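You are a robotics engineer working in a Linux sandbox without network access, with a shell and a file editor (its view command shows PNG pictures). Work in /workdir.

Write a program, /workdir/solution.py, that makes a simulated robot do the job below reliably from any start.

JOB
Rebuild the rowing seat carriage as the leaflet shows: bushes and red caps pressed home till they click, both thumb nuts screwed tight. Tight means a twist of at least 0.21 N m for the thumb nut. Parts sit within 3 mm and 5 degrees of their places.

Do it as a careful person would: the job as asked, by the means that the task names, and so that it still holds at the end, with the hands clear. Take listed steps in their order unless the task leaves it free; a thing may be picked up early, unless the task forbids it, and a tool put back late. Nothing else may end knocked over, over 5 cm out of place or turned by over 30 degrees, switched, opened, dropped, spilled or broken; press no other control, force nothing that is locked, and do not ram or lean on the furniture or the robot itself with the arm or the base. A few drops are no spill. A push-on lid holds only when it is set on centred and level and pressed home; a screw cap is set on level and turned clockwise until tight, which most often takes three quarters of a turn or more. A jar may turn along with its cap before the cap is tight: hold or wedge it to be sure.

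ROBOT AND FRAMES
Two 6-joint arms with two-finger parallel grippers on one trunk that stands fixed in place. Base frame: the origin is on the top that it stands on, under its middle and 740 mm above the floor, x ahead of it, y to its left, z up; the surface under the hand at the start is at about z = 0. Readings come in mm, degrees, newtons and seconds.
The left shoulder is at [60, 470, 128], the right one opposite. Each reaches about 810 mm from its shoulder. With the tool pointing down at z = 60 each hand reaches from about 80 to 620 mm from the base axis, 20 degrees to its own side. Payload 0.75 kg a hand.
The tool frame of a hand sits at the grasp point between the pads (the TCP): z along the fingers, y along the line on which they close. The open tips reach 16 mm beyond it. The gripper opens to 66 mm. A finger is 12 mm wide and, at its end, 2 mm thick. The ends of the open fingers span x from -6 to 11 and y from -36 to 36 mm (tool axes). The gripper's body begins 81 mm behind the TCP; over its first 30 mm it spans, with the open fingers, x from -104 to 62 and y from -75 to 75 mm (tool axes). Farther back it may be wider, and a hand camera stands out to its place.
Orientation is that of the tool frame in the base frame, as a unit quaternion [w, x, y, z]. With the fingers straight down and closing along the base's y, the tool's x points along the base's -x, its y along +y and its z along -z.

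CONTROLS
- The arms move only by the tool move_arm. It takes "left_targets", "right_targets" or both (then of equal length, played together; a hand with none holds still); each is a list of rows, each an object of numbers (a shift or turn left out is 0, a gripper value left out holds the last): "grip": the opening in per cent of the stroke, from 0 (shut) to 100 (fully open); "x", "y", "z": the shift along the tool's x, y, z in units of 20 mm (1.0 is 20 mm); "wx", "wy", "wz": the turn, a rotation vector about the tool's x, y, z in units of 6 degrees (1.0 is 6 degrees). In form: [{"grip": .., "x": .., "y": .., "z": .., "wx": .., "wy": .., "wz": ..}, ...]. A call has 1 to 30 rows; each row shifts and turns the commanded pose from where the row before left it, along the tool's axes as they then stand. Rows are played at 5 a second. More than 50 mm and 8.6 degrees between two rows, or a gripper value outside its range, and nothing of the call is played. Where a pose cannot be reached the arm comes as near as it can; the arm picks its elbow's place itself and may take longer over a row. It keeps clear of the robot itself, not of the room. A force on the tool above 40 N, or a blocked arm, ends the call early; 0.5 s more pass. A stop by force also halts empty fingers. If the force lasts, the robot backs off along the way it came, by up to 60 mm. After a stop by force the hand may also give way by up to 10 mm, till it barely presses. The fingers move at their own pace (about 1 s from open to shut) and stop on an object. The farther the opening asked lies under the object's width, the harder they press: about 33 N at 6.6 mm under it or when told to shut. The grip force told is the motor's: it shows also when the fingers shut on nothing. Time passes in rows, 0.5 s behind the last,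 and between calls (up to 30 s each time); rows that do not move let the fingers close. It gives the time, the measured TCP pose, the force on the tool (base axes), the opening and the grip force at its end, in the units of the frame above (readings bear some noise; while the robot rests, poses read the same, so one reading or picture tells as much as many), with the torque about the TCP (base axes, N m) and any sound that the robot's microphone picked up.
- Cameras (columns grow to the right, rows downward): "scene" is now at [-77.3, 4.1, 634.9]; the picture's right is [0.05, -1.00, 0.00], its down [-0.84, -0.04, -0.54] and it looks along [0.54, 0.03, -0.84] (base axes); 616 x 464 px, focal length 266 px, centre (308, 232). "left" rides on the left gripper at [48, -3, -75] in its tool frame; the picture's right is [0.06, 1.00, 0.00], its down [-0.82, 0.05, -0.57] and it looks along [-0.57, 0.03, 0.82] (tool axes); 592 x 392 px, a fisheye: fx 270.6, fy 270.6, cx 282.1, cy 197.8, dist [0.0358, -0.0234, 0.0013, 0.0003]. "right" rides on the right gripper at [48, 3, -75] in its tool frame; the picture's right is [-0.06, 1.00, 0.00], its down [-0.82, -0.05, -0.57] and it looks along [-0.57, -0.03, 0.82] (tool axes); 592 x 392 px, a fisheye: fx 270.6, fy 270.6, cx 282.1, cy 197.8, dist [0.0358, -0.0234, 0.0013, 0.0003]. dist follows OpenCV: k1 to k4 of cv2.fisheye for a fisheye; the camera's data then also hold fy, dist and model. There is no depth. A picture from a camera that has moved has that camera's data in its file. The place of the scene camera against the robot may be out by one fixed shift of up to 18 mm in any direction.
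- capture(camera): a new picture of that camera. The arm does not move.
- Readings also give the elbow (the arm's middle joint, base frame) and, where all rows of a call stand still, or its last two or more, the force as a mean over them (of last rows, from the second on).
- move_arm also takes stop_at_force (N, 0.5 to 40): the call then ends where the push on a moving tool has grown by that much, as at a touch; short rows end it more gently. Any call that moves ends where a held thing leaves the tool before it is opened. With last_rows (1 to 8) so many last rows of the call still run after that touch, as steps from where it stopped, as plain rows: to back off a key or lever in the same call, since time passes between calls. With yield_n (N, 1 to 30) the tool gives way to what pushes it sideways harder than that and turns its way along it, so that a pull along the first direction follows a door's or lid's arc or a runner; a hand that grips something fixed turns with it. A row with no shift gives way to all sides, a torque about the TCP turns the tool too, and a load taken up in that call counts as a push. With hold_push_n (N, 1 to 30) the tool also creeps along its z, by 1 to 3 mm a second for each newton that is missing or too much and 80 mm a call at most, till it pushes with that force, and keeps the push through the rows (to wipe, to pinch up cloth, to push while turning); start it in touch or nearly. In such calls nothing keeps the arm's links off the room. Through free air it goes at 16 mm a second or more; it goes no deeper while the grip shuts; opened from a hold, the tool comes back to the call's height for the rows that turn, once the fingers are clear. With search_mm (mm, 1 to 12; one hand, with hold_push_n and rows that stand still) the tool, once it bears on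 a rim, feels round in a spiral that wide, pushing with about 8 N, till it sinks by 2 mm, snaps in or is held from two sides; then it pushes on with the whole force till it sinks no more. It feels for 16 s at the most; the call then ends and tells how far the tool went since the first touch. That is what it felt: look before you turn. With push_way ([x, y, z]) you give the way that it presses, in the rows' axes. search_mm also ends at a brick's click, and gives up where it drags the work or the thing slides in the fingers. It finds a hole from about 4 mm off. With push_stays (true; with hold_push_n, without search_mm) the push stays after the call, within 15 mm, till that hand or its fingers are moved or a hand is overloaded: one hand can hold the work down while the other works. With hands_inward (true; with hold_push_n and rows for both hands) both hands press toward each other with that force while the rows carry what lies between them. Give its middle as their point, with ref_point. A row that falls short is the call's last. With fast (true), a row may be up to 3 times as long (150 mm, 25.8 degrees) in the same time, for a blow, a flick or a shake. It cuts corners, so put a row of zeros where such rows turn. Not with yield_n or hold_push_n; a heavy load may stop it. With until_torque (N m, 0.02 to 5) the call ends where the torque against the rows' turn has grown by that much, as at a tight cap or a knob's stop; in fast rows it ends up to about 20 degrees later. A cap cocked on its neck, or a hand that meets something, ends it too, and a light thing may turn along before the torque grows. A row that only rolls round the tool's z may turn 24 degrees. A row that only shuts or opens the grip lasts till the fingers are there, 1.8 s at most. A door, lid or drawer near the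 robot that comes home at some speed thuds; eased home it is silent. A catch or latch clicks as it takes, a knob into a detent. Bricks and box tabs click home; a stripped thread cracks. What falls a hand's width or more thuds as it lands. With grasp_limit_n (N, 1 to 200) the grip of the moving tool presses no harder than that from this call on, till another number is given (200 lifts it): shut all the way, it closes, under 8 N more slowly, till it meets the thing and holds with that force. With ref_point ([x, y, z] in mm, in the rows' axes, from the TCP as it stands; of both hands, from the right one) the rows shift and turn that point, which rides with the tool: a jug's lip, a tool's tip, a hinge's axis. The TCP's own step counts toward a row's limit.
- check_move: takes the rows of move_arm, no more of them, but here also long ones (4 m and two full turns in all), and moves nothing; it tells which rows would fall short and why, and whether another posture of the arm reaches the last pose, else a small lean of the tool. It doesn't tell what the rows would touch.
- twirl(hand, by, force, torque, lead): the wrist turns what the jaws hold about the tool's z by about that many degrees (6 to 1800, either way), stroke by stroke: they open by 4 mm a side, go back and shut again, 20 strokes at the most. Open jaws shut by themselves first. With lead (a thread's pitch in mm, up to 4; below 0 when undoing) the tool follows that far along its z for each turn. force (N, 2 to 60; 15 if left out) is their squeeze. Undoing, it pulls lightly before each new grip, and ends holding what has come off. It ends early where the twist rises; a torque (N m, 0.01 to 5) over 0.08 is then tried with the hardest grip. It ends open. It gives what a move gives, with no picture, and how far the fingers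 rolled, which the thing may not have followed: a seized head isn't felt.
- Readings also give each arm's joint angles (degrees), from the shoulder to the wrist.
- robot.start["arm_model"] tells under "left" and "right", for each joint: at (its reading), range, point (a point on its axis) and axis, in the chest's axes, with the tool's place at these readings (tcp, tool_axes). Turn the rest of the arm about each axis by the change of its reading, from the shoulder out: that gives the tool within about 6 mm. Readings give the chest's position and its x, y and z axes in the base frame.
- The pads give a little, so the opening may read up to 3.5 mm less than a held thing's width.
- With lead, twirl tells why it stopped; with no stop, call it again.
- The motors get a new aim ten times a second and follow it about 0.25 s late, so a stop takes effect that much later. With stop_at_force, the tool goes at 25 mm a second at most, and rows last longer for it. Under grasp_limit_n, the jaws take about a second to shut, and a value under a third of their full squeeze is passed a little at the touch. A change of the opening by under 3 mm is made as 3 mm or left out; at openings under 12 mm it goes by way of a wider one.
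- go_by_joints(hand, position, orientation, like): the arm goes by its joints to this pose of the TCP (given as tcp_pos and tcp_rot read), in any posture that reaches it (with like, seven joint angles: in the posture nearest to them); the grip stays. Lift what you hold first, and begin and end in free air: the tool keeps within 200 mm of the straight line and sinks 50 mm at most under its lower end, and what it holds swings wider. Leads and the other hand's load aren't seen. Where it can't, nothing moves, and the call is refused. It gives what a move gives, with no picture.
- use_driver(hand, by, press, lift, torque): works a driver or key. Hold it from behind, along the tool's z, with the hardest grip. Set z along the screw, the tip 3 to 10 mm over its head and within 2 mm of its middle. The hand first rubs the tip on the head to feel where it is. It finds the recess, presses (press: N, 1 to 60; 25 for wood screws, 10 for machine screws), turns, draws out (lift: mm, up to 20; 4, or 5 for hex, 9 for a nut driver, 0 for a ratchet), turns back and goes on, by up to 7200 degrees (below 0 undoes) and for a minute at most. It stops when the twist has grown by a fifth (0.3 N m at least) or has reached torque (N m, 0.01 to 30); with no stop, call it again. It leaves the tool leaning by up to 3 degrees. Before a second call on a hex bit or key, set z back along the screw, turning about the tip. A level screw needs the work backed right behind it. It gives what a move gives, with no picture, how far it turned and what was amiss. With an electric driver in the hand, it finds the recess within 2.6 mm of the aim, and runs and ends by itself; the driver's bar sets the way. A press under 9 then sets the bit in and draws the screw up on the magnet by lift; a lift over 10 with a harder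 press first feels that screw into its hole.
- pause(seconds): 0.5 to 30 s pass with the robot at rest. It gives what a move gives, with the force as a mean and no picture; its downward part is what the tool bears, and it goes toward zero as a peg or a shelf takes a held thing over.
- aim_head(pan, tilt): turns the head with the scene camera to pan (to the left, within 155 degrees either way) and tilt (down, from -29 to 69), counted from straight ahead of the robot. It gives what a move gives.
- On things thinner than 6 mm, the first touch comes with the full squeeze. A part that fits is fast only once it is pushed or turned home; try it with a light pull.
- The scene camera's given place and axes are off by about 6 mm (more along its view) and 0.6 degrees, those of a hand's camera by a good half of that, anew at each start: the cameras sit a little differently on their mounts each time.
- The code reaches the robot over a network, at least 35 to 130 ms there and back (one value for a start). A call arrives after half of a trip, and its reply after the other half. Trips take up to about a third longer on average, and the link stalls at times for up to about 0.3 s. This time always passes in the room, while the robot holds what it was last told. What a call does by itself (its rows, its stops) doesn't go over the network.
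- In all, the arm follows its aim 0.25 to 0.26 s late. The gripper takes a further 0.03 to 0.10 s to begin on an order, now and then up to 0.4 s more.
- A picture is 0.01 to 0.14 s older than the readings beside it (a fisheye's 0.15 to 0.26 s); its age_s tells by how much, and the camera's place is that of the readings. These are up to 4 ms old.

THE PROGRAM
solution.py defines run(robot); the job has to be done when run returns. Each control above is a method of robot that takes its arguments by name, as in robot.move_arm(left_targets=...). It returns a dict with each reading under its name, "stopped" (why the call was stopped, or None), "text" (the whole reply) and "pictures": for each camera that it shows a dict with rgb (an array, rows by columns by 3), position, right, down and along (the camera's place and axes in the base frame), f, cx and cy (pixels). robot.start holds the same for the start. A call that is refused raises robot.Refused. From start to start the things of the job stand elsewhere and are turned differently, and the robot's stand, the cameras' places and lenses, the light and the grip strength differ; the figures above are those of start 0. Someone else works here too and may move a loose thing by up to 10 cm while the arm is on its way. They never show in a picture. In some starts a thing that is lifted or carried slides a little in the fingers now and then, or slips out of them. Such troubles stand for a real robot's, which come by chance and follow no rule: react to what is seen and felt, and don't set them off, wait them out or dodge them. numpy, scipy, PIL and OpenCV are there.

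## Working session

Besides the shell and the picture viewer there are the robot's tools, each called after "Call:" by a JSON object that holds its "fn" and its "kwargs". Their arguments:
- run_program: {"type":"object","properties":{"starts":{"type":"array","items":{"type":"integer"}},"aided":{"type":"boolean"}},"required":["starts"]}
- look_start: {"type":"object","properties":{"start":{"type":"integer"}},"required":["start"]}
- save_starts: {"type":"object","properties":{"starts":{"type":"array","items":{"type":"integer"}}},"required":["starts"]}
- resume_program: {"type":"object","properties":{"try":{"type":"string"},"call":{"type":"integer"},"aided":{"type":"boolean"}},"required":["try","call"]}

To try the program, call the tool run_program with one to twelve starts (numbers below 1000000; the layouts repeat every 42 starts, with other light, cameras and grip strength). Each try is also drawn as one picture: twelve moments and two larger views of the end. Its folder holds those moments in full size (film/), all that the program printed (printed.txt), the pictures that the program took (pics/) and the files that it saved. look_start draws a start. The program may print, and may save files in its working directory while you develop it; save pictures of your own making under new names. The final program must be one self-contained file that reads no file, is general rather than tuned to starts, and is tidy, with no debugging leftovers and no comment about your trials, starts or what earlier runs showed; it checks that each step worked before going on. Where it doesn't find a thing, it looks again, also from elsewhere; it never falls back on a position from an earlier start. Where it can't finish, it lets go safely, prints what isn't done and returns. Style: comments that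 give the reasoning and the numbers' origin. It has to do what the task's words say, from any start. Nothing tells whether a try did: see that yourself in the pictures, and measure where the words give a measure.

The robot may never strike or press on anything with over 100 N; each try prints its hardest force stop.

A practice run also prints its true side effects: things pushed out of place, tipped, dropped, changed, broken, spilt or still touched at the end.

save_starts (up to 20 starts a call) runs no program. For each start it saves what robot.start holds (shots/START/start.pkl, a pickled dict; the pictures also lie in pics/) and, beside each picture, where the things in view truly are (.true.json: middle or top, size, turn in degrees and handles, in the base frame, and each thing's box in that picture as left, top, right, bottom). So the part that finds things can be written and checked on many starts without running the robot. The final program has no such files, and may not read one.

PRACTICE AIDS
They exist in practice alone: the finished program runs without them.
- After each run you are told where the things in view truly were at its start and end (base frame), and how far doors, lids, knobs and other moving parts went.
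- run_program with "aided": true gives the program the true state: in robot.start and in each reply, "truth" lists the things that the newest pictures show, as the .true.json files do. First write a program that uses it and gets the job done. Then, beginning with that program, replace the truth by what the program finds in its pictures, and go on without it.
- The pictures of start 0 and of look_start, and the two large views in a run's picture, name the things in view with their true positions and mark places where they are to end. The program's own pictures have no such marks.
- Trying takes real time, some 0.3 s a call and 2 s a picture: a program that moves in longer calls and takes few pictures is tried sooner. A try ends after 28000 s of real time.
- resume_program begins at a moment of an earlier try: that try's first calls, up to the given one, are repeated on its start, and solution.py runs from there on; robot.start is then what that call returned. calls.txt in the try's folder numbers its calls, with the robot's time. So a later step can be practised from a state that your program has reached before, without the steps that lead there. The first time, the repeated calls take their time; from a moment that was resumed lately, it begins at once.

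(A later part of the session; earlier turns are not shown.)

```bash
cd /workdir; cat src/50_room.py src/60_hand.py
```

```text
# ------------------------------------------------------------------ what stands where

class Part:
    """A part, its pose, how well it matched, and whether a hand's camera has just seen it."""

    def __init__(self, kind, place, score=1.0, close=False):
        self.kind, self.place, self.score, self.close = kind, place, score, close

    @property
    def middle(self):
        return carry(self.place, Z * self.kind.height / 2)

    @property
    def axis(self):
        return self.place[:3, 2]

    @property
    def lies(self):
        return abs(self.axis[2]) < 0.8

    @property
    def shape(self):
        return ROUGH_PLATE if self.kind is PLATE and not self.close else self.kind

    def end_for_end(self):
        """The pose of a round part that rests in the same place with its ends swapped."""
        axes = turn(180 * (Z if self.lies else self.place[:3, 0])) @ self.place[:3, :3]
        return pose(self.middle - axes[:, 2] * self.kind.height / 2, axes)


class Room:
    """The loose parts, the work so far, and a map of how high anything else on the table may be."""

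    LEVEL = 5.0
    CEILING = 300.0
    # The scene camera's mast leans back over the table, which a map of heights cannot hold.
    # Its radii include the 8 mm by which the robot keeps clear of itself.
    MAST = [(pose(), Post(51, 45)), (pose(), Post(38, 95)), (pose([8, 0, 0], turn(Y * -8)), Post(27, 620))]

    def __init__(self, belief):
        self.belief = belief
        self.fitted = []        # Parts, in the frame's axes
        self.upset = set()      # the kinds of which a part may have fallen over
        self.clear()

    def clear(self):
        self.loose = []         # Parts, in the base's axes
        self.heights = np.full(GROUND.shape[:2], self.CEILING)
        self.field = None

    @property
    def lid(self):
        """The side plate once it is fitted, else None."""
        return next((part for part in self.fitted if part.kind is PLATE), None)

    def on_frame(self, skip=None):
        """Pose and shape of the pins and the parts that show on them, but for one pin with its stack."""
        floor = self.lid.place[2, 3] if self.lid else DECK
        things = [(pose([pin.x, pin.y, floor]), Post(pin.radius, pin.top - floor)) for pin in AXLES + THIN_PINS]
        things += [(part.place, part.kind) for part in self.fitted if part is not self.lid and part.place[2, 3] >= floor]
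        return [(self.belief.frame() @ place, shape) for place, shape in things
                if not isinstance(skip, Pin) or length(place[:2, 3] - skip[:2]) > 1]

    def things(self, skip=None):
        """Pose and shape of all that has a model, but for one loose part or one pin. Doubtful parts are left to the map."""
        frame = self.belief.frame()
        things = [*self.MAST, (frame, Box([*-TRAY_HALF, 0], [*TRAY_HALF, DECK])), *self.on_frame(skip)]
        if self.lid:
            things += [(frame, Box([*-PLATE.half, 0], [*PLATE.half, self.lid.place[2, 3]])), (frame @ self.lid.place, PLATE)]
        return things + [(part.place, part.shape) for part in self.loose if part is not skip and part.score > 0.68]

    @staticmethod
    def silhouettes(view, things):
        """For each of these things, pixels whose hull it fills."""
        hulls = [carry(place, shape.hull) for place, shape in things]
        return [view.project((points[:, None] + points) / 2).reshape(-1, 2) for points in hulls
                if (carry(invert(view.pose), points)[:, 2] > 0).all()]

    def carve(self, view, reach=np.inf, doubt=3):
        """Lower the map wherever this view sees the table through the air above a cell.

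        doubt is how far, in pixels, the view's aim may be off.
        """
        table = (cv2.GaussianBlur(view.table, (0, 0), 0.8) > 0.4).astype(np.uint8)
        if self.field is None:
            self.clear_beyond_table(view, table)
        # What has a model of its own is not mapped.
        for pixels in self.silhouettes(view, self.things()):
            hull = cv2.convexHull(pixels.astype(np.int32))
            cv2.fillConvexPoly(table, hull, 1)
            cv2.polylines(table, [hull], True, 1, 2 * doubt + 4)
        table = cv2.morphologyEx(table, cv2.MORPH_CLOSE, np.ones((3, 3)))
        table = cv2.erode(table * view.usable, cv2.getStructuringElement(cv2.MORPH_ELLIPSE, (2 * doubt + 1,) * 2))
        cells = np.nonzero((self.heights > 0) & (length(GROUND - view.pose[:3, 3]) < reach))
        points, heights = GROUND[cells], self.heights[cells]
        for level in np.arange(0, min(self.CEILING, view.pose[2, 3] - 20), self.LEVEL):
            open_cells = np.flatnonzero(heights > level)
            if len(open_cells):
                heights[open_cells[sample(table, view.project(points[open_cells] + Z * level)) > 0.5]] = level
        self.heights[cells] = heights
        if self.field is None:
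            self.lean_leaflet()
        layers = [np.full(self.heights.shape, 99, np.float32)]
        for level in np.arange(0, self.CEILING + 1, self.LEVEL):
            free = (self.heights <= level).astype(np.uint8)
            outside, inside = (np.minimum(cv2.distanceTransform(mask, cv2.DIST_L2, 3), 25) for mask in (free, 1 - free))
            aside = CELL * (outside - inside)
            layers.append(np.minimum(np.clip(aside, -20, 99), np.maximum(layers[-1], -self.LEVEL) + self.LEVEL))
        self.field = np.array(layers[1:])

    def clear_beyond_table(self, view, table):
        """The floor and the wall are no obstacles, though they do not look like the table."""
        top = cv2.morphologyEx((sample(table, view.project(GROUND)) > 0).astype(np.uint8), cv2.MORPH_OPEN, np.ones((7, 7)))
        cv2.fillConvexPoly(top, cv2.convexHull(cv2.findNonZero(top)), 1)
        self.top = cv2.erode(top, np.ones((11, 11)), borderValue=1) > 0
        self.heights[~self.top] = 0

    def lean_leaflet(self):
        """The leaflet behind the frame leans back by 30 degrees, which no view from the front can show."""
        offset = GROUND - self.belief.frame()[:3, 3]
        tall = (self.heights > 100) & (offset[..., 0] > TRAY_HALF[0]) & (abs(offset[..., 1]) < 300)
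        self.heights[tall] = np.minimum(self.heights, 5 + 2 * CELL * np.cumsum(tall, 0))[tall]

    def clearance(self, points, skip=None):
        """Distance of each point from everything but the table, up to 40 mm."""
        cells = np.clip(((points[..., :2] - CORNER) / CELL).round().astype(int), 0, np.array(GROUND.shape[:2]) - 1)
        levels = np.clip(points[..., 2] // self.LEVEL, 0, len(self.field) - 1).astype(int)
        above = np.maximum(points[..., 2] - self.CEILING, 0)
        least = np.minimum(self.field[levels, cells[..., 0], cells[..., 1]] + above, 40)
        low, high = points.reshape(-1, 3).min(0) - 40, points.reshape(-1, 3).max(0) + 40
        for place, shape in self.things(skip):
            hull = carry(place, shape.hull)
            if (hull.max(0) > low).all() and (hull.min(0) < high).all():
                least = np.minimum(least, shape.distance(carry(invert(place), points)))
        return least

    def on_table(self, points):
        """Whether points of the grid lie well within the table's edge."""
        return (self.top & IN_REACH)[tuple(((points[..., :2] - CORNER) // CELL).astype(int).T)]

    def spare(self, kind):
        return (1 if kind is PLATE else 2) - sum(part.kind is kind for part in self.fitted)

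    def notice(self, view, reach=np.inf):
        """Bring the list of loose round parts up to date with what this view shows."""
        eye = view.pose[:3, 3]
        ground = GROUND[(length(GROUND - eye) < reach) & IN_REACH]
        on_tray = (abs(carry(invert(self.belief.frame()), ground)[:, :2]) < TRAY_HALF - 4).all(1)
        ground[on_tray, 2] = self.lid.place[2, 3] + PLATE.thickness if self.lid else DECK
        view = view.without(self.silhouettes(view, self.on_frame()))
        found = []
        for kind in filter(self.spare, KINDS):
            attitudes, where = [np.eye(3)], ~on_tray
            if kind in self.upset:
                # The outline tells a part's ends apart only where they differ in width.
                attitudes += [turn(Y * 180)] * (kind.side < 90)
                attitudes += [turn(Z * yaw) @ turn(Y * kind.side) for yaw in range(0, 360 if kind.side < 90 else 180, 15)]
                where = slice(None)
            found += [Part(kind, place, score, length(place[:3, 3] - eye) < 230)
                      for score, place in spot(view, kind, ground[where], attitudes)]
        # Of two matches in one place, or on one spot of the picture, the better one holds.
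        seen, rest = [], view.without([])
        for part in sorted(found, key=lambda part: -part.score):
            apart = all(length(part.middle[:2] - other.middle[:2]) > part.kind.radius + other.kind.radius for other in seen)
            if apart and sample(rest.usable - view.usable, view.project([part.middle]))[0] > -0.5:
                seen.append(part)
                rest.cover(view.project(carry(part.place, part.kind.hull)), 1)

        def still_possible(part):
            if any(length(part.middle[:2] - other.middle[:2]) < (30 if part.kind is other.kind else 18) for other in seen):
                return False
            around = part.middle + (part.kind.radius + 12) * spokes(8)
            return length(part.middle - eye) > reach - 30 or sample(view.usable, view.project(around)).min() < 0.5

        known = [part for part in self.loose if part.kind is PLATE or still_possible(part)]
        for part in known:
            part.close &= part.kind is PLATE
        self.loose = seen + known


# ------------------------------------------------------------------ handling

class Hand(Arm):
    """An arm that keeps clear of the room while it looks, takes and puts down."""

    MARGIN = 18.0       # kept from everything on the way; fast moves stray by about 10 mm
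    TOUCH = 8.0         # the force that tells a touch from the joints' friction
    TILTS = -40, 48     # with the fingertips on the table, a greater tilt brings a camera down on it

    def __init__(self, robot, hand, room):
        super().__init__(robot, hand, room.belief)
        self.room = room
        self.origin = None      # the tool pose at which the held part was taken
        # High over its own side of the table, out of the way of the scene camera and the other arm.
        self.home = self.chain.angles(pose(self.chain.shoulder * [1, 1, 0] + [170, 0, 330], leaning(0)))

    @property
    def carried(self):
        """The held part, in the base's axes."""
        return Part(self.load.kind, self.tool() @ self.load.place)

    def shape(self, opening):
        points = gripper_points(round(opening))
        return points if self.load is None else np.vstack([points, carry(self.load.place, self.load.kind.hull)])

    def gap(self, angles, points, floor=0.0):
        """How near these tool points, or the forearm's underside, come to anything."""
        elbow, wrist, _ = self.chain.links(angles)
        points = np.vstack([carry(self.tool(angles), points), np.linspace(wrist, elbow, 10) - 35 * Z])
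        return min(self.room.clearance(points).min(), points[:, 2].min() - floor)

    def nearest(self, tool, like=0.0):
        """The joint readings for a true pose, or for the nearest one within reach, without a full turn from 'like'."""
        read = tool @ invert(self.tool(self.chain.angles(tool))) @ self.chain.pose(self.chain.angles(tool))
        angles = self.solve(shifted(tool, self.chain.drawn_in(read)))
        return np.clip(like + wrap(angles - like), self.chain.low, self.chain.high)

    def route(self, goal, points):
        """Stations on the way to these joint readings: up, across as low as is safe, and down."""
        far = max(length(self.tool(goal)[:3, 3] - self.tool()[:3, 3]) / 22, abs(goal - self.angles).max() / 9)
        times = np.linspace(0, 1, int(far) + 3)
        direct = self.angles + times[:, None] * (goal - self.angles)
        # On a long way the empty hand passes over the tallest part, since any of them may have been moved.
        floor = SEAT_ROLLER.height if self.load is None and len(times) > 6 else 0

        def station(index, lift, pull):
            tool, t = self.tool(direct[index]), times[index]
            inward = unit((self.chain.shoulder - tool[:3, 3]) * [1, 1, 0])
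            return self.nearest(shifted(tool, lift * Z + pull * min(4 * t, 4 - 4 * t, 1) * inward), direct[index])

        for pull in (0, 70, 140, 210):
            lifts = [next((lift for lift in range(0, 300, 15)
                           if self.gap(station(index, lift, pull), points, floor) >= self.MARGIN), None)
                     for index in range(1, len(times) - 1)]
            if None not in lifts:
                break
        else:
            raise Trouble("no free way for the arm")
        # Each height is reached a station early and left a station late, and the way never dips in between.
        lifts = np.array([0, 0, *lifts, 0, 0])
        lifts = np.maximum.reduce([lifts[:-2], lifts[1:-1], lifts[2:]])
        lifts = np.minimum(np.maximum.accumulate(lifts), np.maximum.accumulate(lifts[::-1])[::-1])
        way = [(0, lifts[0] / 2), *enumerate(lifts), (-1, lifts[-1] / 2)]
        return [station(index, lift, pull) for index, lift in way] + [goal]

    def travel(self, goal, opening=None):
        """Go to these joint readings through free air."""
        opening = opening if self.load is None else None
        if abs(goal - self.angles).max() < 1 and abs((opening or self.width) - self.width) < 3:
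            return
        points = self.shape(max(opening or 0, self.width))
        if not self.sure and self.gap(self.angles, points) > 8:
            self.jump(self.angles)
        if not self.swing(self.route(goal, points), opening=opening):
            raise Trouble(self.reading["stopped"])

    def rest(self):
        self.travel(self.home)

    def settle(self, goal, tolerance=0.6):
        """Go straight to a near pose, then set right by the wrist what the large joints have missed."""
        if not self.sure:
            self.jump(self.angles)
        aim, leans = goal, (1.0, 0.0)
        for _ in range(6):
            if not self.slide(aim, 8, leans):
                raise Trouble(self.reading["stopped"])
            miss = carry(goal, self.focus) - carry(self.tool(), self.focus)
            say("   settle", miss, step_to(goal, self.tool())[3:])  #DEV
            high_enough = abs(miss[2]) < 3.5
            if high_enough and length(miss[:2]) < tolerance:
                return
            aim, leans = shifted(goal, -miss[2] * high_enough * Z), (self.LEAN, self.LEAN)
            tolerance += 0.2
        if length(miss) > 8:
            raise Trouble("the arm does not get where it should")

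    def raised(self, tool, height):
        """The pose from which the shoulder alone brings the tool down to this one."""
        angles = self.solve(tool)
        angles[1] -= np.degrees(height / (500 * self.chain.levers(angles)[0]))
        return self.tool(angles)

    def reach(self, goal, enough, force=TOUCH):
        """Go straight toward a pose until something is touched. Gives the way left to go along the tool.

        The joints' friction can feign a touch or hold the arm short, so it goes on for as long
        as it gets any farther and more than 'enough' is left.
        """
        left = np.inf
        for _ in range(6):
            self.slide(goal, pace=5, stop_at_force=force)
            miss = carry(goal, self.focus) - carry(self.tool(), self.focus)
            left, before = miss @ goal[:3, 2], left
            say("   reach", miss, step_to(goal, self.tool())[3:], self.reading[self.hand + "_force"], (self.reading["stopped"] or "")[:5], *[l for l in self.reading["text"].splitlines() if "heard" in l])  #DEV
            self.check_load()
            if self.clicked or left < enough or left > before - 1:
                break
        return left

    def withdraw(self, distance):
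        """Back off along the fingers, or straight up with a load."""
        tool = self.tool()
        goal = self.nearest(shifted(tool, distance * (-tool[:3, 2] if self.load is None else Z)), self.angles)
        if not self.slide(self.tool(goal)):
            raise Trouble(self.reading["stopped"])

    def awkwardness(self, tool, points, skip=None, back=(0, 15, 40)):
        """A cost for working at this pose, from the joints' limits and the room left round the gripper."""
        line = [shifted(tool, -distance * tool[:3, 2]) for distance in back]
        angles = [self.solve(line[0], 1), self.solve(line[-1], 1)]
        slack = min(map(self.chain.slack, angles))
        barred = any(length(step_to(tool, other) * [0.4, 0.4, 0.2, 1, 1, 1]) < 28 for other in self.barred)
        if slack < 1 or barred or abs(angles[0][5] - angles[1][5]) > 90:
            return np.inf
        gap = self.room.clearance(np.array([carry(place, points) for place in line]), skip).min()
        roll = abs(angles[0][5]) / 300 + abs(angles[0][5] - self.angles[5]) / 500
        return 2 * ramp(slack, 14, 0) ** 2 + roll + (max(12 - gap, 0) / 5) ** 2

    # -------------------------------------------------------------- looking

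    def look(self):
        """A picture in which the held part, too, is marked as hiding the room."""
        view = self.picture()
        if self.load is not None:
            self.see_load(view)
            view.cover(view.pixels(carry(invert(self.mount()) @ self.load.place, self.load.kind.hull)))
        return view

    def look_from(self, tool, opening=STROKE):
        """Take a picture from this tool pose or, to be safe, from farther back along the fingers or higher up."""
        points = self.shape(opening)
        for shift in [*np.outer(range(0, 250, 15), -tool[:3, 2]), *np.outer(range(15, 400, 15), Z)]:
            angles = self.nearest(shifted(tool, shift))
            if self.gap(angles, points) >= self.MARGIN:
                self.travel(angles, opening)
                break
        return self.look()

    def look_down(self, point, height, aside=0.0):
        """A picture of a point's surroundings from above. The camera sees best a little ahead of the fingers."""
        axes = leaning(heading(point - self.chain.shoulder) + aside)
        return self.look_from(pose(point + axes @ [0.2 * height, 0, -height], axes))

    def see_load(self, view):
        """Learn how the part sits in the fingers; it can slide along them and turn about their closing line."""
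        self.check_load()
        load = self.load
        # The plate's weight also twists it in the pads.
        spread = np.array([1.5, 0.4, 1.5, 3 if load.kind is PLATE else 0.5, 1.3, 6 if load.kind.flutes else 0.5])
        place, share = fit_part(view, self.mount(), load, spread, [PAD_X, 0, TIP - 5])
        # A larger slide is believed only if it fits clearly better.
        for scale, reaches in (([2, 1, 2, 1.5, 4, 1], (7, 5, 3, 2)), ([3.5, 1, 3.5, 3, 12, 1], (20, 12, 5, 3, 2))):
            if share < 0.78:
                wider = fit_part(view, self.mount(), load, spread * scale, [PAD_X, 0, TIP - 5], reaches)
                place, share = wider if wider[1] > share + 0.12 else (place, share)
        say("   load", load.kind.name, share, place[:3, 3], place[:3, 2] * 57.3, self.width)  #DEV
        if share > 0.45:
            load.place = place
        elif load.kind is PLATE:
            raise Trouble("the side plate is not seen in the fingers")

    def see_frame(self, view):
        """Refine the belief from the outline of the frame, or of the side plate on it. True if it was seen."""
        belief, lid = self.belief, self.room.lid
        view = view.without(self.room.silhouettes(view, self.room.on_frame()))
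        edges_of, strength = (PLATE.edges, any_change) if lid else (lambda _: DECK_EDGES, to_wood)

        def place_of(state):
            return invert(self.camera(state)) @ belief.frame(state) @ (lid.place if lid else pose())

        start = search_edges(view, edges_of(place_of(belief.mean)), place_of, belief.mean, belief.cov, greyness(view))
        fit = max((fit_edges(view, edges_of, place_of, belief.mean, belief.cov, (4, 2.5, 1.5), strength, state)
                   for state in (start, belief.mean)), key=lambda fit: fit.share)
        before = invert(belief.frame()) @ self.tool()  #DEV
        keep("frame", view, eye=view.pose, result=invert(place_of(fit.state)), share=fit.share)  #DEV
        if fit.share > 0.55:
            belief.mean, belief.cov = fit.state, fit.cov
        say("   frame", self.hand, fit.share, fit.count, step_to(invert(belief.frame()) @ self.tool(), before))  #DEV
        return fit.share > 0.55

    def get_bearings(self):
        """Look at the frame from several postures, which shows the errors of the joints."""
        seen = 0
        for yaw, tilt in ((0, 0), (-45, 10), (45, 25)):
            middle = carry(self.belief.frame(), DECK * Z)
            for more in range(0, 45, 5):
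                axes = leaning(heading(middle - self.chain.shoulder) + yaw, tilt + more)
                tool = pose(middle - (150 + more) * axes[:, 2], axes)
                if self.chain.slack(self.solve(tool)) > 3:
                    break
            self.belief.loosen("frame", [0.2, 0.2, 0.1])
            seen += self.see_frame(self.look_from(tool))
        if seen < 2:
            raise Trouble(f"the {self.hand} hand's camera does not find the frame")

    # -------------------------------------------------------------- taking and putting down

    @staticmethod
    def grasp(part, yaw, tilt):
        """The tool pose that takes a round part across its axis, or the side plate by the middle of its flange."""
        kind = part.kind
        if kind is PLATE:
            axes = leaning(yaw, tilt)
            flange = [kind.half[0] - kind.thickness / 2, 0, kind.thickness + 7.5]
            return part.place @ pose(flange - axes @ [PAD_X, 0, TIP - 5], axes)
        hold = kind.holds[0 if part.lies or part.axis[2] > 0 else -1]
        depth = min((kind.height - hold) / 2, 5)
        # A part that lies is taken by its middle, unless one end is the wider.
        off_middle = (hold + depth - kind.height / 2) * (part.axis * (kind.side < 90) if part.lies else Z)
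        if kind.flutes and not part.lies:
            yaw -= (yaw - heading(part.place[:3, 0]) + 22.5) % 45 - 22.5
        axes = leaning(yaw, tilt)
        # A nut is taken on the wrist's axis, about which it will be turned.
        tool = pose(part.middle + off_middle - axes @ [0 if kind.flutes else PAD_X, 0, TIP - depth], axes)
        lowest = carry(tool, finger_corners(0, 1)[:4])[:, 2].min()
        return shifted(tool, max(part.middle[2] - kind.rise(part.axis) + 1.5 - lowest, 0) * Z)

    @staticmethod
    def above(part, tool, gap):
        """The tool drawn back along the fingers until their tips are this far above the part's top."""
        top = carry(part.place, part.kind.hull)[:, 2].max()
        return shifted(tool, (top + gap - carry(tool, TIP * Z)[2]) / tool[2, 2] * tool[:3, 2])

    @staticmethod
    def skew(kind, axis):
        """The tool's tilt at which a part stands upright that has this axis in the tool's axes."""
        tilt = heading([-axis[2], -axis[0]])
        return wrap(2 * tilt) / 2 if kind.reversible else tilt

    def grasp_cost(self, part, yaw, tilt):
        """A part taken askew has to be stood up and taken again; one taken upside down, to be laid down before that."""
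        if part.kind is PLATE:
            return abs(tilt) / 8
        skew = self.skew(part.kind, part.axis @ leaning(yaw, tilt))
        # A part that falls up to 7 degrees short of upright rights itself when it is let go.
        beyond = max(self.TILTS[0] - skew, skew - self.TILTS[1]) - 7
        if beyond < 0:
            return 3 * (abs(skew) > 6) + abs(skew) / 20 + (part.lies and tilt > 24)
        return 16 + tilt / 50 if beyond < 90 else np.inf

    def best_grasp(self, part, limit=np.inf):
        """Cost, yaw and tilt of the least awkward grasp, if it costs less than the limit."""
        if part.kind is PLATE:
            yaws = [90, -90]
        elif part.lies:
            yaws = heading(part.axis) + np.array([0, 180])
        else:
            yaws = heading(part.middle - self.chain.shoulder) + np.arange(-165, 166, 15)
        points, best = gripper_points(round(part.kind.opening)), (limit, None, None)
        for cost, *grasp in sorted((self.grasp_cost(part, yaw, tilt), yaw, tilt)
                                   for yaw in yaws for tilt in (0, 12, -12, 24, -24, 36, *self.TILTS)):
            if cost >= best[0]:
                break
            cost += self.awkwardness(self.grasp(part, *grasp), points, part)
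            if cost < best[0]:
                best = cost, *grasp
        return best

    def grip(self, opening):
        self.play([{"grip": float(np.clip(100 * opening / STROKE, 0, 100))}])

    def holds(self, kind):
        """Whether the opening suits this kind of part; the pads give by up to 3.5 mm."""
        return kind.widths[0] - 5 < self.width < kind.widths[1] + 2 and "left the tool" not in (self.reading["stopped"] or "")

    def check_load(self):
        if self.load is not None and not self.holds(self.load.kind):
            raise Trouble(f"the {self.load.kind.name} has slipped from the fingers")

    def take(self, part, tool):
        """Close the fingers on a part from a pose close above it."""
        self.settle(self.above(part, tool, 7), 1.5)
        if self.reach(tool, 3) > 4:
            raise Trouble(f"the fingers met something above the {part.kind.name}")
        self.grip(0)
        say("   grip", self.width, self.reading[self.hand + "_grip_force"], self.reading[self.hand + "_force"])  #DEV
        if not self.holds(part.kind):
            self.grip(part.kind.opening)
            raise Trouble(f"the fingers missed the {part.kind.name}")
        # Closing centres the part between the pads and squares it to them.
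        miss = step_to(invert(self.tool()) @ tool, pose()) * [1, 0, 1, 0, 1, 0]
        self.load, self.origin = Part(part.kind, nudge(pose(), miss) @ invert(tool) @ part.place), tool

    def let_go(self):
        """Open the fingers and draw them back over the part's top."""
        part, self.load = self.carried, None
        self.grip(self.width + 11)
        self.withdraw(length(self.above(part, self.tool(), 22)[:3, 3] - self.tool()[:3, 3]))

    def setting_down(self, foot, yaw):
        """The tool pose, with this heading, in which the held part stands on a point or, if it cannot, lies there."""
        load = self.load
        tilt = self.skew(load.kind, load.axis)
        if not self.TILTS[0] - 15 < tilt < self.TILTS[1] + 15:
            tilt -= 90 * np.sign(tilt)
        axes = leaning(yaw, np.clip(tilt, *self.TILTS))
        return pose(foot + load.kind.rise(axes @ load.axis) * Z - axes @ load.middle, axes)

    def as_left(self, tool):
        """The held part as it will rest when it is let go at this tool pose."""
        part = Part(self.load.kind, tool @ self.load.place, score=2.0)
        axes = turn(Z * heading(part.axis)) @ turn(Y * part.kind.side * part.lies)
        middle = part.middle * [1, 1, 0] + part.kind.rise(axes[:, 2]) * Z
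        part.place = pose(middle - axes[:, 2] * part.kind.height / 2, axes)
        return part

    def put_down(self, foot, yaw):
        self.travel(self.solve(self.setting_down(foot + 25 * Z, yaw)))
        self.look()
        self.reach(self.setting_down(foot - 8 * Z, yaw), 10, force=5)
        self.room.loose.append(self.as_left(self.tool()))
        self.let_go()

    def put_back(self):
        self.travel(self.nearest(shifted(self.origin, 50 * Z)))
        self.reach(shifted(self.origin, -5 * Z), 7, force=5)
        self.let_go()
```

```bash
cd /workdir; cat src/70_job.py
```

```text
# ------------------------------------------------------------------ fetching parts

class Bench:
    """Both hands and what they know of the table: finds a part and gets it into the right hand."""

    def __init__(self, robot):
        self.robot, self.belief = robot, Belief()
        self.room = Room(self.belief)
        self.left, self.right = self.hands = [Hand(robot, hand, self.room) for hand in ("left", "right")]

    def scene_pose(self, stated, state):
        return nudge(stated, state[self.belief.at["scene"]])

    def scene(self):
        return View(self.robot.capture(camera="scene")["pictures"]["scene"])

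    def survey(self):
        """Find the frame and the parts, and learn the errors of both arms."""
        belief = self.belief
        for hand in self.hands:
            hand.find_fingers(self.robot.start["pictures"][hand.hand])
            hand.jump(hand.home)
        for pan, tilt in ((0, 60), (-15, 52), (15, 66)):
            self.robot.aim_head(pan=pan, tilt=tilt)
            view = self.scene()
            rough = spot_frame(view)
            if rough is not None:
                break
        else:
            raise Trouble("the frame is not in sight")
        belief.mean[belief.at["frame"]] = rough

        def place_of(state):
            return invert(self.scene_pose(view.pose, state)) @ belief.frame(state)

        start = search_edges(view, DECK_EDGES, place_of, belief.mean, belief.cov, greyness(view), (4, 3, 2))
        fit = fit_edges(view, lambda _: DECK_EDGES, place_of, belief.mean, belief.cov, (3, 2, 1.5), to_wood, start)
        say("scene frame", fit.share, fit.state[:9])  #DEV
        belief.mean, belief.cov = fit.state, fit.cov
        self.study(view)
        for hand in self.hands:
            hand.get_bearings()
            hand.rest()
        self.study(view)

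    def study(self, scene):
        """List the parts and map the table anew from a picture of the scene camera."""
        room, view = self.room, scene.without([])
        view.pose = self.scene_pose(scene.pose, self.belief.mean)
        room.clear()
        if not room.lid and not self.holder(PLATE):
            off_tray = (abs(carry(invert(self.belief.frame()), GROUND)[..., :2]) > TRAY_HALF).any(-1)
            place = spot_plate(view, off_tray & (length(GROUND - self.right.chain.shoulder) < 720))
            room.loose += [] if place is None else [Part(PLATE, place)]
        room.notice(view)
        room.carve(view)
        say("loose", *[f"{p.kind.name} {p.middle[:2].round()} {off_upright(p.axis):.0f} {p.score:.2f};" for p in room.loose if p.score > .5])  #DEV

    def overview(self):
        for hand in self.hands:
            hand.rest()
        self.study(self.scene())

    def holder(self, kind):
        return next((hand for hand in self.hands if hand.load is not None and hand.load.kind is kind), None)

    def use(self, hand):
        """Only one arm is over the table at a time."""
        (self.left if hand is self.right else self.right).rest()
        return hand

    def take_note(self, view):
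        self.room.notice(view, 320)
        self.room.carve(view, 330)
        say("   sees", *[f"{p.kind.name} {p.middle} {off_upright(p.axis):.0f} {p.score:.2f};" for p in self.room.loose if p.close or p.kind in self.room.upset])  #DEV

    def look_round(self, point, aside=0.0):
        """Look down on a place with the nearer hand, or with the right one wherever that reaches."""
        hand = self.right if length(point[:2] - self.right.chain.shoulder[:2]) < 600 else self.left
        self.take_note(self.use(hand).look_down(point * [1, 1, 0], 175, aside))

    def search(self, kind):
        """Ever wider looks for a part that is missing; yields after each."""
        self.overview()
        yield True
        self.room.upset.add(kind)
        self.overview()
        yield True
        middle = self.belief.frame()[:3, 3]
        spots = [spot for spot in GROUND[15::35, 20::35].reshape(-1, 3) if self.room.on_table(spot)]
        for point, aside in [(middle, 70), (middle, -70), *sorted(zip(spots, repeat(0)), key=lambda item: length(item[0] - middle))]:
            self.look_round(point, aside)
            yield True

    def candidate(self, kind, refuted):
        """The part of this kind that is easiest to take, the hand for it, and the grasp's yaw and tilt; or None.

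        refuted lists the places where a closer look has shown no such part.
        """
        best = 80, None
        for hand, part in product((self.right, self.left), self.room.loose):
            if part.kind is kind:
                # The left hand has to pass the part on, a poor match may be no part at all,
                # and one that has fallen on the frame is in the way.
                doubt = 30 * ramp(part.score, 0.7, 0.4) + 42 * sum(length(part.middle - place) < 20 for place in refuted)
                in_the_way = part.middle[2] > DECK and part.score > 0.7
                extra = 3 * (hand is self.left) + (-6 if part.close else doubt) - 20 * in_the_way
                cost, *grasp = hand.best_grasp(part, best[0] - extra)
                if grasp[0] is not None:
                    best = cost + extra, (part, hand, *grasp)
        if best[1]: say("candidate", kind.name, best[0], best[1][1].hand, best[1][0].middle, best[1][0].axis, best[1][0].score, *best[1][2:])  #DEV
        return best[1]

    def measure(self, view, part):
        """Refine the pose of a part that lies loose. Gives the share of its edges that fit."""
        kind = part.kind
        spread = [4, 4, 2, 6, 6, 10] if part.lies else [4, 4, 2, 0.3, 0.3, 10 if kind.flutes else 0]
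        place, share = fit_part(view, view.pose, part, spread)
        if kind in self.room.upset and not kind.reversible:
            other = fit_part(view, view.pose, Part(kind, part.end_for_end()), spread)
            hint = 0.5 * (hub_shown(view, other[0]) - hub_shown(view, place)) if kind is NUT else 0
            say("   other end", share, other[1], hint)  #DEV
            place, share = other if other[1] + hint > share + 0.04 else (place, share)
        say("   near", share, step_to(place, part.place))  #DEV
        if share > 0.45:
            part.place = place
        return share

    def pick(self, kind):
        """Look at a round part from ever closer and take it."""
        search, refuted, doubts = self.search(kind), [], 0
        for _ in range(70):
            choice = self.candidate(kind, refuted)
            if choice is None:
                if not next(search, False):
                    break
                continue
            part, hand, yaw, tilt = choice
            self.use(hand)
            if not part.close:
                self.take_note(hand.look_from(hand.above(part, hand.grasp(part, yaw, min(tilt, 24)), 85 - kind.height)))
                # Whatever a look from so near does not confirm is something else, or has been moved.
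                self.room.loose = [other for other in self.room.loose if other is not part]
                refuted.append(part.middle)
                continue
            axis = part.axis
            share = self.measure(hand.look_from(hand.above(part, hand.grasp(part, yaw, tilt), 22), kind.opening), part)
            if part.axis @ axis < 0.7:
                continue
            # In poor light the edges may never be clear; the part's colour has then placed it well enough.
            if share > 0.45 or (doubts > 1 and part.score > 0.7):
                if part.lies:
                    yaw += wrap(2 * (heading(part.axis) - yaw)) / 2
                hand.take(part, hand.grasp(part, yaw, tilt))
                self.room.loose.remove(part)
                hand.withdraw(25)
                return
            part.close, doubts = False, doubts + 1
            if doubts > 1:
                self.room.upset.add(kind)
        raise Trouble(f"no {kind.name} is found within reach")

    def pick_plate(self):
        """Find out which side the plate's flange is on and how it leans, and take it by the flange."""
        hand = self.use(self.right)
        for aside in (0, 60, -60, 120):
            part = next((part for part in self.room.loose if part.kind is PLATE), None)
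            if part is not None:
                view = hand.look_down(part.middle, 190, aside)
                part.place, share = max((fit_part(view, view.pose, Part(PLATE, part.place @ pose(axes=turn(Z * yaw))),
                                                  [8, 8, 8, 6, 6, 4], reaches=(12, 8, 5, 3, 2)) for yaw in (0, 180)),
                                        key=lambda fit: fit[1])
                say("   plate", share, part.middle, part.axis * 57.3, heading(part.place[:3, 0]))  #DEV
                if share > 0.72:
                    break
            self.overview()
        else:
            raise Trouble("the side plate is not found")
        part.close = True
        self.take_note(view)
        cost, *grasp = hand.best_grasp(part)
        say("candidate plate", cost, *grasp)  #DEV
        if grasp[0] is None:
            raise Trouble("the side plate is out of reach")
        view = hand.look_from(hand.above(part, hand.grasp(part, *grasp), 25), PLATE.opening)
        place, share = fit_part(view, view.pose, part, [3, 3, 3, 2, 2, 1])
        say("   near", share, step_to(place, part.place))  #DEV
        if share < 0.6:
            raise Trouble("the side plate is no longer where it was")
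        part.place = place
        hand.take(part, hand.grasp(part, *grasp))
        self.room.loose.remove(part)
        hand.withdraw(50)

    def hand_over(self, hand):
        """Put the held part down where the right hand can best take it."""
        spots = GROUND[::5, ::5].reshape(-1, 3)
        spots = spots[(length(spots - self.right.chain.shoulder) < 570) & (length(spots - hand.chain.shoulder) < 700)]
        spots = spots[self.room.on_table(spots)]
        # A gripper that is tilted far needs more room.
        askew = abs(hand.skew(hand.load.kind, hand.load.axis)) > 20
        room = self.room.clearance(spots[:, None] + (60 if askew else 15) * spokes(8) + 5 * Z).min(1)
        way = length(spots - hand.tool()[:3, 3]) + length(spots - self.belief.frame()[:3, 3])
        points, best, wanted = gripper_points(round(hand.width + 11)), (80, None), 1.2
        for index in np.argsort(way + 20 * (40 - room))[:60]:
            tools = {yaw: hand.setting_down(spots[index], yaw) for yaw in range(0, 360, 30)}
            costs = sorted((hand.awkwardness(tool, points) + (40 - room[index]) / 8, yaw) for yaw, tool in tools.items())
            for cost, yaw in costs:
                part = hand.as_left(tools[yaw])
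                more, *grasp = self.right.best_grasp(part, best[0] - cost)
                if grasp[0] is not None:
                    best, wanted = (cost + more, (spots[index], yaw)), 7 if part.lies else 1.2
                if not part.lies:
                    break
            if best[0] < wanted:
                break
        if best[1] is None:
            raise Trouble("no free place to put a part down")
        say("hand over", *best)  #DEV
        hand.put_down(*best[1])

    def fetch(self, kind):
        """Get a part of this kind into the right hand, held from straight above."""
        for _ in range(8):
            if not self.holder(kind):
                self.pick_plate() if kind is PLATE else self.pick(kind)
            hand = self.use(self.holder(kind))
            hand.look()
            if kind is PLATE or (hand is self.right and off_upright(-hand.load.axis) < 8):
                return
            self.hand_over(hand)
        raise Trouble(f"could not get a good hold of a {kind.name}")


# ------------------------------------------------------------------ the job

# seat is the height of a part's underside when it is home; until it is pressed or screwed it stands higher by 'proud'.
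Step = namedtuple("Step", "kind pin seat proud")
STEPS = [Step(kind, pin, seat, proud) for kind, pins, seat, proud in (
    (RING, AXLES, DECK, 0), (SEAT_ROLLER, AXLES, 36, 0), (BUSH, AXLES, 74, 10), (GUIDE_ROLLER, THIN_PINS, DECK, 0),
    (SLEEVE, THIN_PINS, 50, 0), (PLATE, [ALL_PINS], 90.5, 0), (NUT, AXLES, 94, 7), (CAP, THIN_PINS, 94.5, 6)) for pin in pins]


class Job(Bench):
    """The leaflet's steps, each done with the right hand, which alone reaches all four pins."""

    PRESS = 38.0        # just under the force at which the robot ends a move
    TWIST = 0.38        # 0.21 N m are asked for; the wrist's friction adds 0.06 to the reading, and its noise 0.04
    THREAD = 1700.0     # the degrees from the start of a nut's thread to its seat

    def on_pin(self, step, height, yaw=0.0):
        return self.belief.frame() @ pose([step.pin.x, step.pin.y, height], turn(Z * yaw))

    def holding_at(self, step, height, yaw):
        """The tool pose in which the held part is on its pin at this height."""
        return self.on_pin(step, height, yaw) @ invert(self.right.load.place)

    def tips_at(self, step, height, yaw):
        """The tool pose in which the fingertips straddle a pin at this height."""
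        return self.on_pin(step, height, yaw) @ pose([PAD_X, 0, TIP], leaning(0))

    def best_yaw(self, step, tool_at, opening, tried=()):
        """The turn about a pin at which the gripper has room and its camera sees the frame.

        tool_at(yaw) is the lowest pose; tried lists the headings from which it has not worked.
        """
        hand, points = self.right, gripper_points(round(opening))
        inward = heading(self.belief.frame()[:3, 3] - self.on_pin(step, 0)[:3, 3])

        def cost(yaw):
            tool = tool_at(yaw)
            facing = heading(-tool[:3, 0])
            again = sum(abs(wrap(facing - other)) < 40 for other in tried)
            # A nut needs enough roll ahead of it to take its thread before it is first let go.
            wound = max(hand.chain.angles(tool)[5] + 30, 0) / 50 if step.kind is NUT and hand.load else 0
            return (hand.awkwardness(tool, points, step.pin, (0, 25, step.pin.top - step.seat + 20))
                    + abs(wrap(facing - inward)) / 150 + 2 * again + wound)

        return min(range(0, 360, 15), key=cost)

    def aim(self, step):
        """Bring the held part to just above its pin. Gives its turn about the pin."""
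        hand, top = self.right, step.pin.top
        if step.kind is PLATE:
            # The plate hides what is under it, so the look is taken with it held off to one side.
            yaw, aside = 0, -80 * self.belief.frame()[:3, 0]
        else:
            yaw = self.best_yaw(step, lambda yaw: self.holding_at(step, step.seat, yaw), hand.width + 11, self.tried)
            aside = 0
        hand.travel(hand.nearest(shifted(self.holding_at(step, top + 22, yaw), aside)))
        self.tried.append(heading(-hand.tool()[:3, 0]))
        self.belief.loosen("frame", [0.5, 0.5, 0.3])
        if not hand.see_frame(hand.look()):
            raise Trouble("the frame is not seen where it was")
        if step.kind is PLATE:
            hand.settle(self.holding_at(step, top + 18, yaw), 3)
            hand.look()
        hand.settle(hand.raised(self.holding_at(step, top, yaw), 7))
        return yaw

    def feel_for_pin(self, push):
        self.right.play([{}] * 3, hold_push_n=push, search_mm=4)
        say("   search", self.right.reading["stopped"], *[l for l in self.right.reading["text"].splitlines() if "first touch" in l or "heard" in l], invert(self.belief.frame())[:3] @ self.right.carried.place[:, 3])  #DEV
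        self.right.check_load()

    def lower(self, step, yaw):
        """Lower the held part over its pin as far as it slides."""
        hand = self.right
        for attempt in range(4):
            if attempt:
                self.feel_for_pin(8)
            hand.reach(self.holding_at(step, step.seat + step.proud - 2, yaw), 4, force=14)
            if hand.carried.place[2, 3] < step.pin.smooth:
                return
        raise Trouble(f"the {step.kind.name} does not go over its pin")

    def push_on(self, step, yaw):
        """Push the held cap on. The arm gives by up to 25 mm under the full force, so the aim lies that much deeper."""
        hand = self.right
        hand.reach(self.holding_at(step, step.seat - 25, yaw), 27, self.PRESS)
        if not hand.clicked and hand.carried.place[2, 3] > step.seat + step.proud + 2:
            self.feel_for_pin(15)

    def start_thread(self, step, yaw):
        """Set the held nut on its axle, lean on it lightly, and turn it about its own axis to take the thread."""
        hand = self.right
        hand.reach(self.holding_at(step, step.seat, yaw), 2, force=5)
        height, path = hand.carried.place[2, 3] - 3, [hand.angles]
        by = min(200, 150 - hand.angles[5])
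        for turned in np.linspace(0, by, int(abs(by) / 8) + 2):
            path.append(hand.spared(hand.solve(self.holding_at(step, height, yaw - turned)), path[-1], np.array([1.5, 2])))
        hand.follow(path[1:2])
        hand.follow(path[2:], until_torque=self.TWIST)
        self.turned += hand.angles[5] - path[0][5]
        say("   thread", self.turned, hand.reading["stopped"], carry(invert(self.belief.frame()), hand.carried.place[:3, 3]))  #DEV
        # A nut that has taken its thread stands on the axle's middle. Any other would fall when it is let go.
        view, lid = hand.look(), self.room.lid.place
        plate, share = fit_part(view, view.pose, Part(PLATE, self.belief.frame() @ lid), [3, 3, 3, 0.7, 0.7, 0.7])
        x, y, z = carry(lid @ invert(plate), hand.carried.place[:3, 3])
        say("   on axle", share, np.array([x - step.pin.x, y - step.pin.y, z]))  #DEV
        if self.turned < 250 and np.hypot(x - step.pin.x, y - step.pin.y) > (3 if share > 0.55 else 5.5):
            hand.roll(-self.turned - 5, 12)
            raise Trouble("the thumb nut has not taken its thread")

    def tighten(self):
        """Turn on in small steps, as the wrist adds up to 0.3 N m a degree. True once the twist reads enough twice."""
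        hand, firm = self.right, 0
        for _ in range(32):
            if firm < 2 and hand.angles[5] < 168:
                hand.roll(0 if firm else 0.8)
                firm = firm + 1 if hand.twist > self.TWIST else 0
                say("   tighten", hand.angles[5], hand.twist)  #DEV
        return firm == 2

    def screw(self, step):
        """Screw down the nut that is between the fingers, stroke by stroke. True once it is tight."""
        hand = self.right
        for _ in range(9):
            # Going back by whole flutes, the pads meet the knob as they left it.
            hand.grip(NUT.opening - 2)
            hand.roll(-45 * ((hand.angles[5] + 168) // 45))
            facing = heading(-hand.tool()[:3, 0])
            hand.settle(pose(self.on_pin(step, step.seat + 14 + TIP)[:3, 3], leaning(facing)), 1)
            hand.grip(0)
            if not hand.holds(NUT):
                break
            # A stop takes 0.3 s, so the stroke that may reach the seat is a slow one.
            before = hand.angles[5]
            free = hand.roll(150 - before, 24 if self.turned < self.THREAD - 450 else 9, until_torque=0.2)
            tight = not free and self.tighten()
            self.turned += hand.angles[5] - before
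            say("   stroke", self.turned, free, tight, hand.width, 100 * hand.reading["right_torque"][2], *[l for l in hand.reading["text"].splitlines() if "heard" in l])  #DEV
            if tight:
                return True
        return False

    def put_on(self, step, yaw):
        """Bring the held part down on its pin, let it go, and note whether it was felt or heard to be home."""
        hand, kind = self.right, step.kind
        hand.clicked = False
        {NUT: self.start_thread, CAP: self.push_on}.get(kind, self.lower)(step, yaw)
        self.home = hand.clicked if step.proud else hand.carried.place[2, 3] < step.seat + 5
        hand.load = None
        self.mount(step)
        if kind is NUT:
            self.home = self.screw(step)
        hand.grip(kind.opening - 1)
        clear = max(step.pin.top, step.seat + kind.height) + (48 if kind is PLATE else 22)
        hand.withdraw(clear - carry(hand.tool(), TIP * Z)[2])

    def mount(self, step):
        self.mounted = Part(step.kind, pose([step.pin.x, step.pin.y, step.seat]))
        self.room.fitted.append(self.mounted)

    def unmount(self):
        self.room.fitted.remove(self.mounted)
        self.mounted = None

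    def press(self, step):
        """Press a bush or a cap home with the fingertips. True if it clicked."""
        hand, top = self.right, step.seat + step.kind.height
        # On a bush the tips stand on the flange, either side of the axle's end.
        opening = 17 if step.kind is BUSH else 6
        yaw = self.best_yaw(step, lambda yaw: self.tips_at(step, top, yaw), opening, ())
        hand.travel(hand.nearest(self.tips_at(step, top + step.proud + 22, yaw)), opening)
        hand.settle(hand.raised(self.tips_at(step, top + step.proud, yaw), 7))
        hand.clicked = False
        hand.reach(self.tips_at(step, top - 25, yaw), 26, self.PRESS)
        hand.withdraw(top + step.proud + 25 - carry(hand.tool(), TIP * Z)[2])
        return hand.clicked

    def inspect(self, step):
        """The part that is seen on a pin, or None. Looks from a second and third side if need be."""
        hand, kind, tried = self.right, step.kind, []
        spread = [1.5, 1.5, 4, 2, 2, 1] if kind is PLATE else [1, 1, 4, 0.3, 0.3, 10 if kind.flutes else 0]
        for look in range(3):
            if look or length(hand.tool()[:2, 3] - self.on_pin(step, 0)[:2, 3]) > 70:
                yaw = self.best_yaw(step, lambda yaw: self.tips_at(step, 125, yaw), STROKE, tried)
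                view = hand.look_from(self.tips_at(step, 200 if kind is PLATE else 145, yaw))
            else:
                hand.grip(STROKE) if hand.width < kind.opening - 3 else None
                view = hand.look()
            tried.append(heading(-hand.tool()[:3, 0]))
            place, share = max((fit_part(view, view.pose, Part(kind, self.on_pin(step, height)), spread)
                                for height in {step.seat, step.seat + (step.proud or 10)}), key=lambda fit: fit[1])
            say("   check", share, step_to(place, self.on_pin(step, step.seat)))  #DEV
            if share > 0.5:
                return Part(kind, place)
        return None

    def secure(self, step):
        """See that the part on a pin is down on its seat and, where it has to be, pressed or screwed fast."""
        kind = step.kind
        if kind is BUSH and not self.home:
            self.home = self.press(step)
        for attempt in range(4):
            part = self.inspect(step)
            if part is None and self.home:
                return
            if part is None:
                self.unmount()
                self.room.upset.add(kind)
                raise Trouble(f"the {kind.name} is not on its pin")
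            # The eye judges a height to about 3 mm, so it overrules the hand only where it clearly differs.
            high = carry(part.place, kind.hull)[:, 2].max() - step.seat - kind.height
            if (self.home and high < 7) or (not step.proud and high < 4):
                return
            if kind in (BUSH, CAP):
                # What is low and stays silent under a second full push has clicked before.
                self.home = self.press(step) or (high < 3 and attempt > 0)
            else:
                self.regrip(step, part)
        raise Trouble(f"the {kind.name} does not go home")

    def regrip(self, step, part):
        """Take a part again that has stuck on its pin or is not yet tight, and go on with it."""
        hand = self.right
        yaw = (hand.best_grasp(part)[1] if step.kind is PLATE else
               self.best_yaw(step, lambda yaw: hand.grasp(part, yaw, 0), step.kind.opening))
        tool = hand.grasp(part, yaw, 0)
        hand.travel(hand.nearest(hand.above(part, tool, max(25, step.pin.top + 20 - part.middle[2]))), step.kind.opening)
        hand.take(part, tool)
        self.unmount()
        self.put_on(step, heading((invert(self.belief.frame()) @ part.place)[:3, 0]) * (step.kind is not PLATE))

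    def recover(self, step):
        """Get the hands clear after a mishap, and find out where things now are."""
        fell = None
        for hand in self.hands:
            if hand.load is not None and not hand.holds(hand.load.kind):
                fell, hand.load = hand.carried, None
                self.room.upset.add(fell.kind)
            for _ in range(4):
                if hand.gap(hand.angles, hand.shape(hand.width)) < hand.MARGIN:
                    hand.withdraw(30)
        if fell and self.mounted is None and length(fell.middle[:2] - self.on_pin(step, 0)[:2, 3]) < 80:
            self.use(self.right)
            if self.inspect(step):
                self.mount(step)
        if self.mounted is not None:
            return
        if self.right.load is not None:
            self.right.get_bearings()
            return
        self.overview()
        if fell:
            self.look_round(fell.middle)

    def do(self, step):
        self.mounted, self.home, self.tried, self.turned = None, False, [], 0.0
        trouble = None
        for _ in range(10):
            try:
                if trouble:
                    self.recover(step)
                if self.mounted is None:
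                    self.fetch(step.kind)
                    self.turned = 0.0
                    self.put_on(step, self.aim(step))
                self.secure(step)
                return
            except (Trouble, self.robot.Refused) as error:
                trouble = error
                say("TROUBLE", error)  #DEV
        raise Trouble(trouble)

    def finish(self):
        """Put back what is still held, and take both hands away."""
        for hand in self.hands:
            with suppress(Trouble, self.robot.Refused):
                if hand.load is not None:
                    self.use(hand).put_back()
        for hand in self.hands:
            with suppress(Trouble, self.robot.Refused):
                if self.room.field is not None:
                    hand.rest()


def run(robot):
    robot = logged(robot)  #DEV
    job, done = Job(robot), 0
    try:
        job.survey()
        for step in STEPS:
            say("STEP", done, step.kind.name); checkpoint(job, done)  #DEV
            job.do(step)
            done += 1
            if step.kind is PLATE:
                # What lay under the plate is now in sight.
                job.overview()
    except (Trouble, robot.Refused) as trouble:
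        print(f"Stopped: {trouble}. Not done: {', '.join(step.kind.name for step in STEPS[done:])}.")
    job.finish()
```

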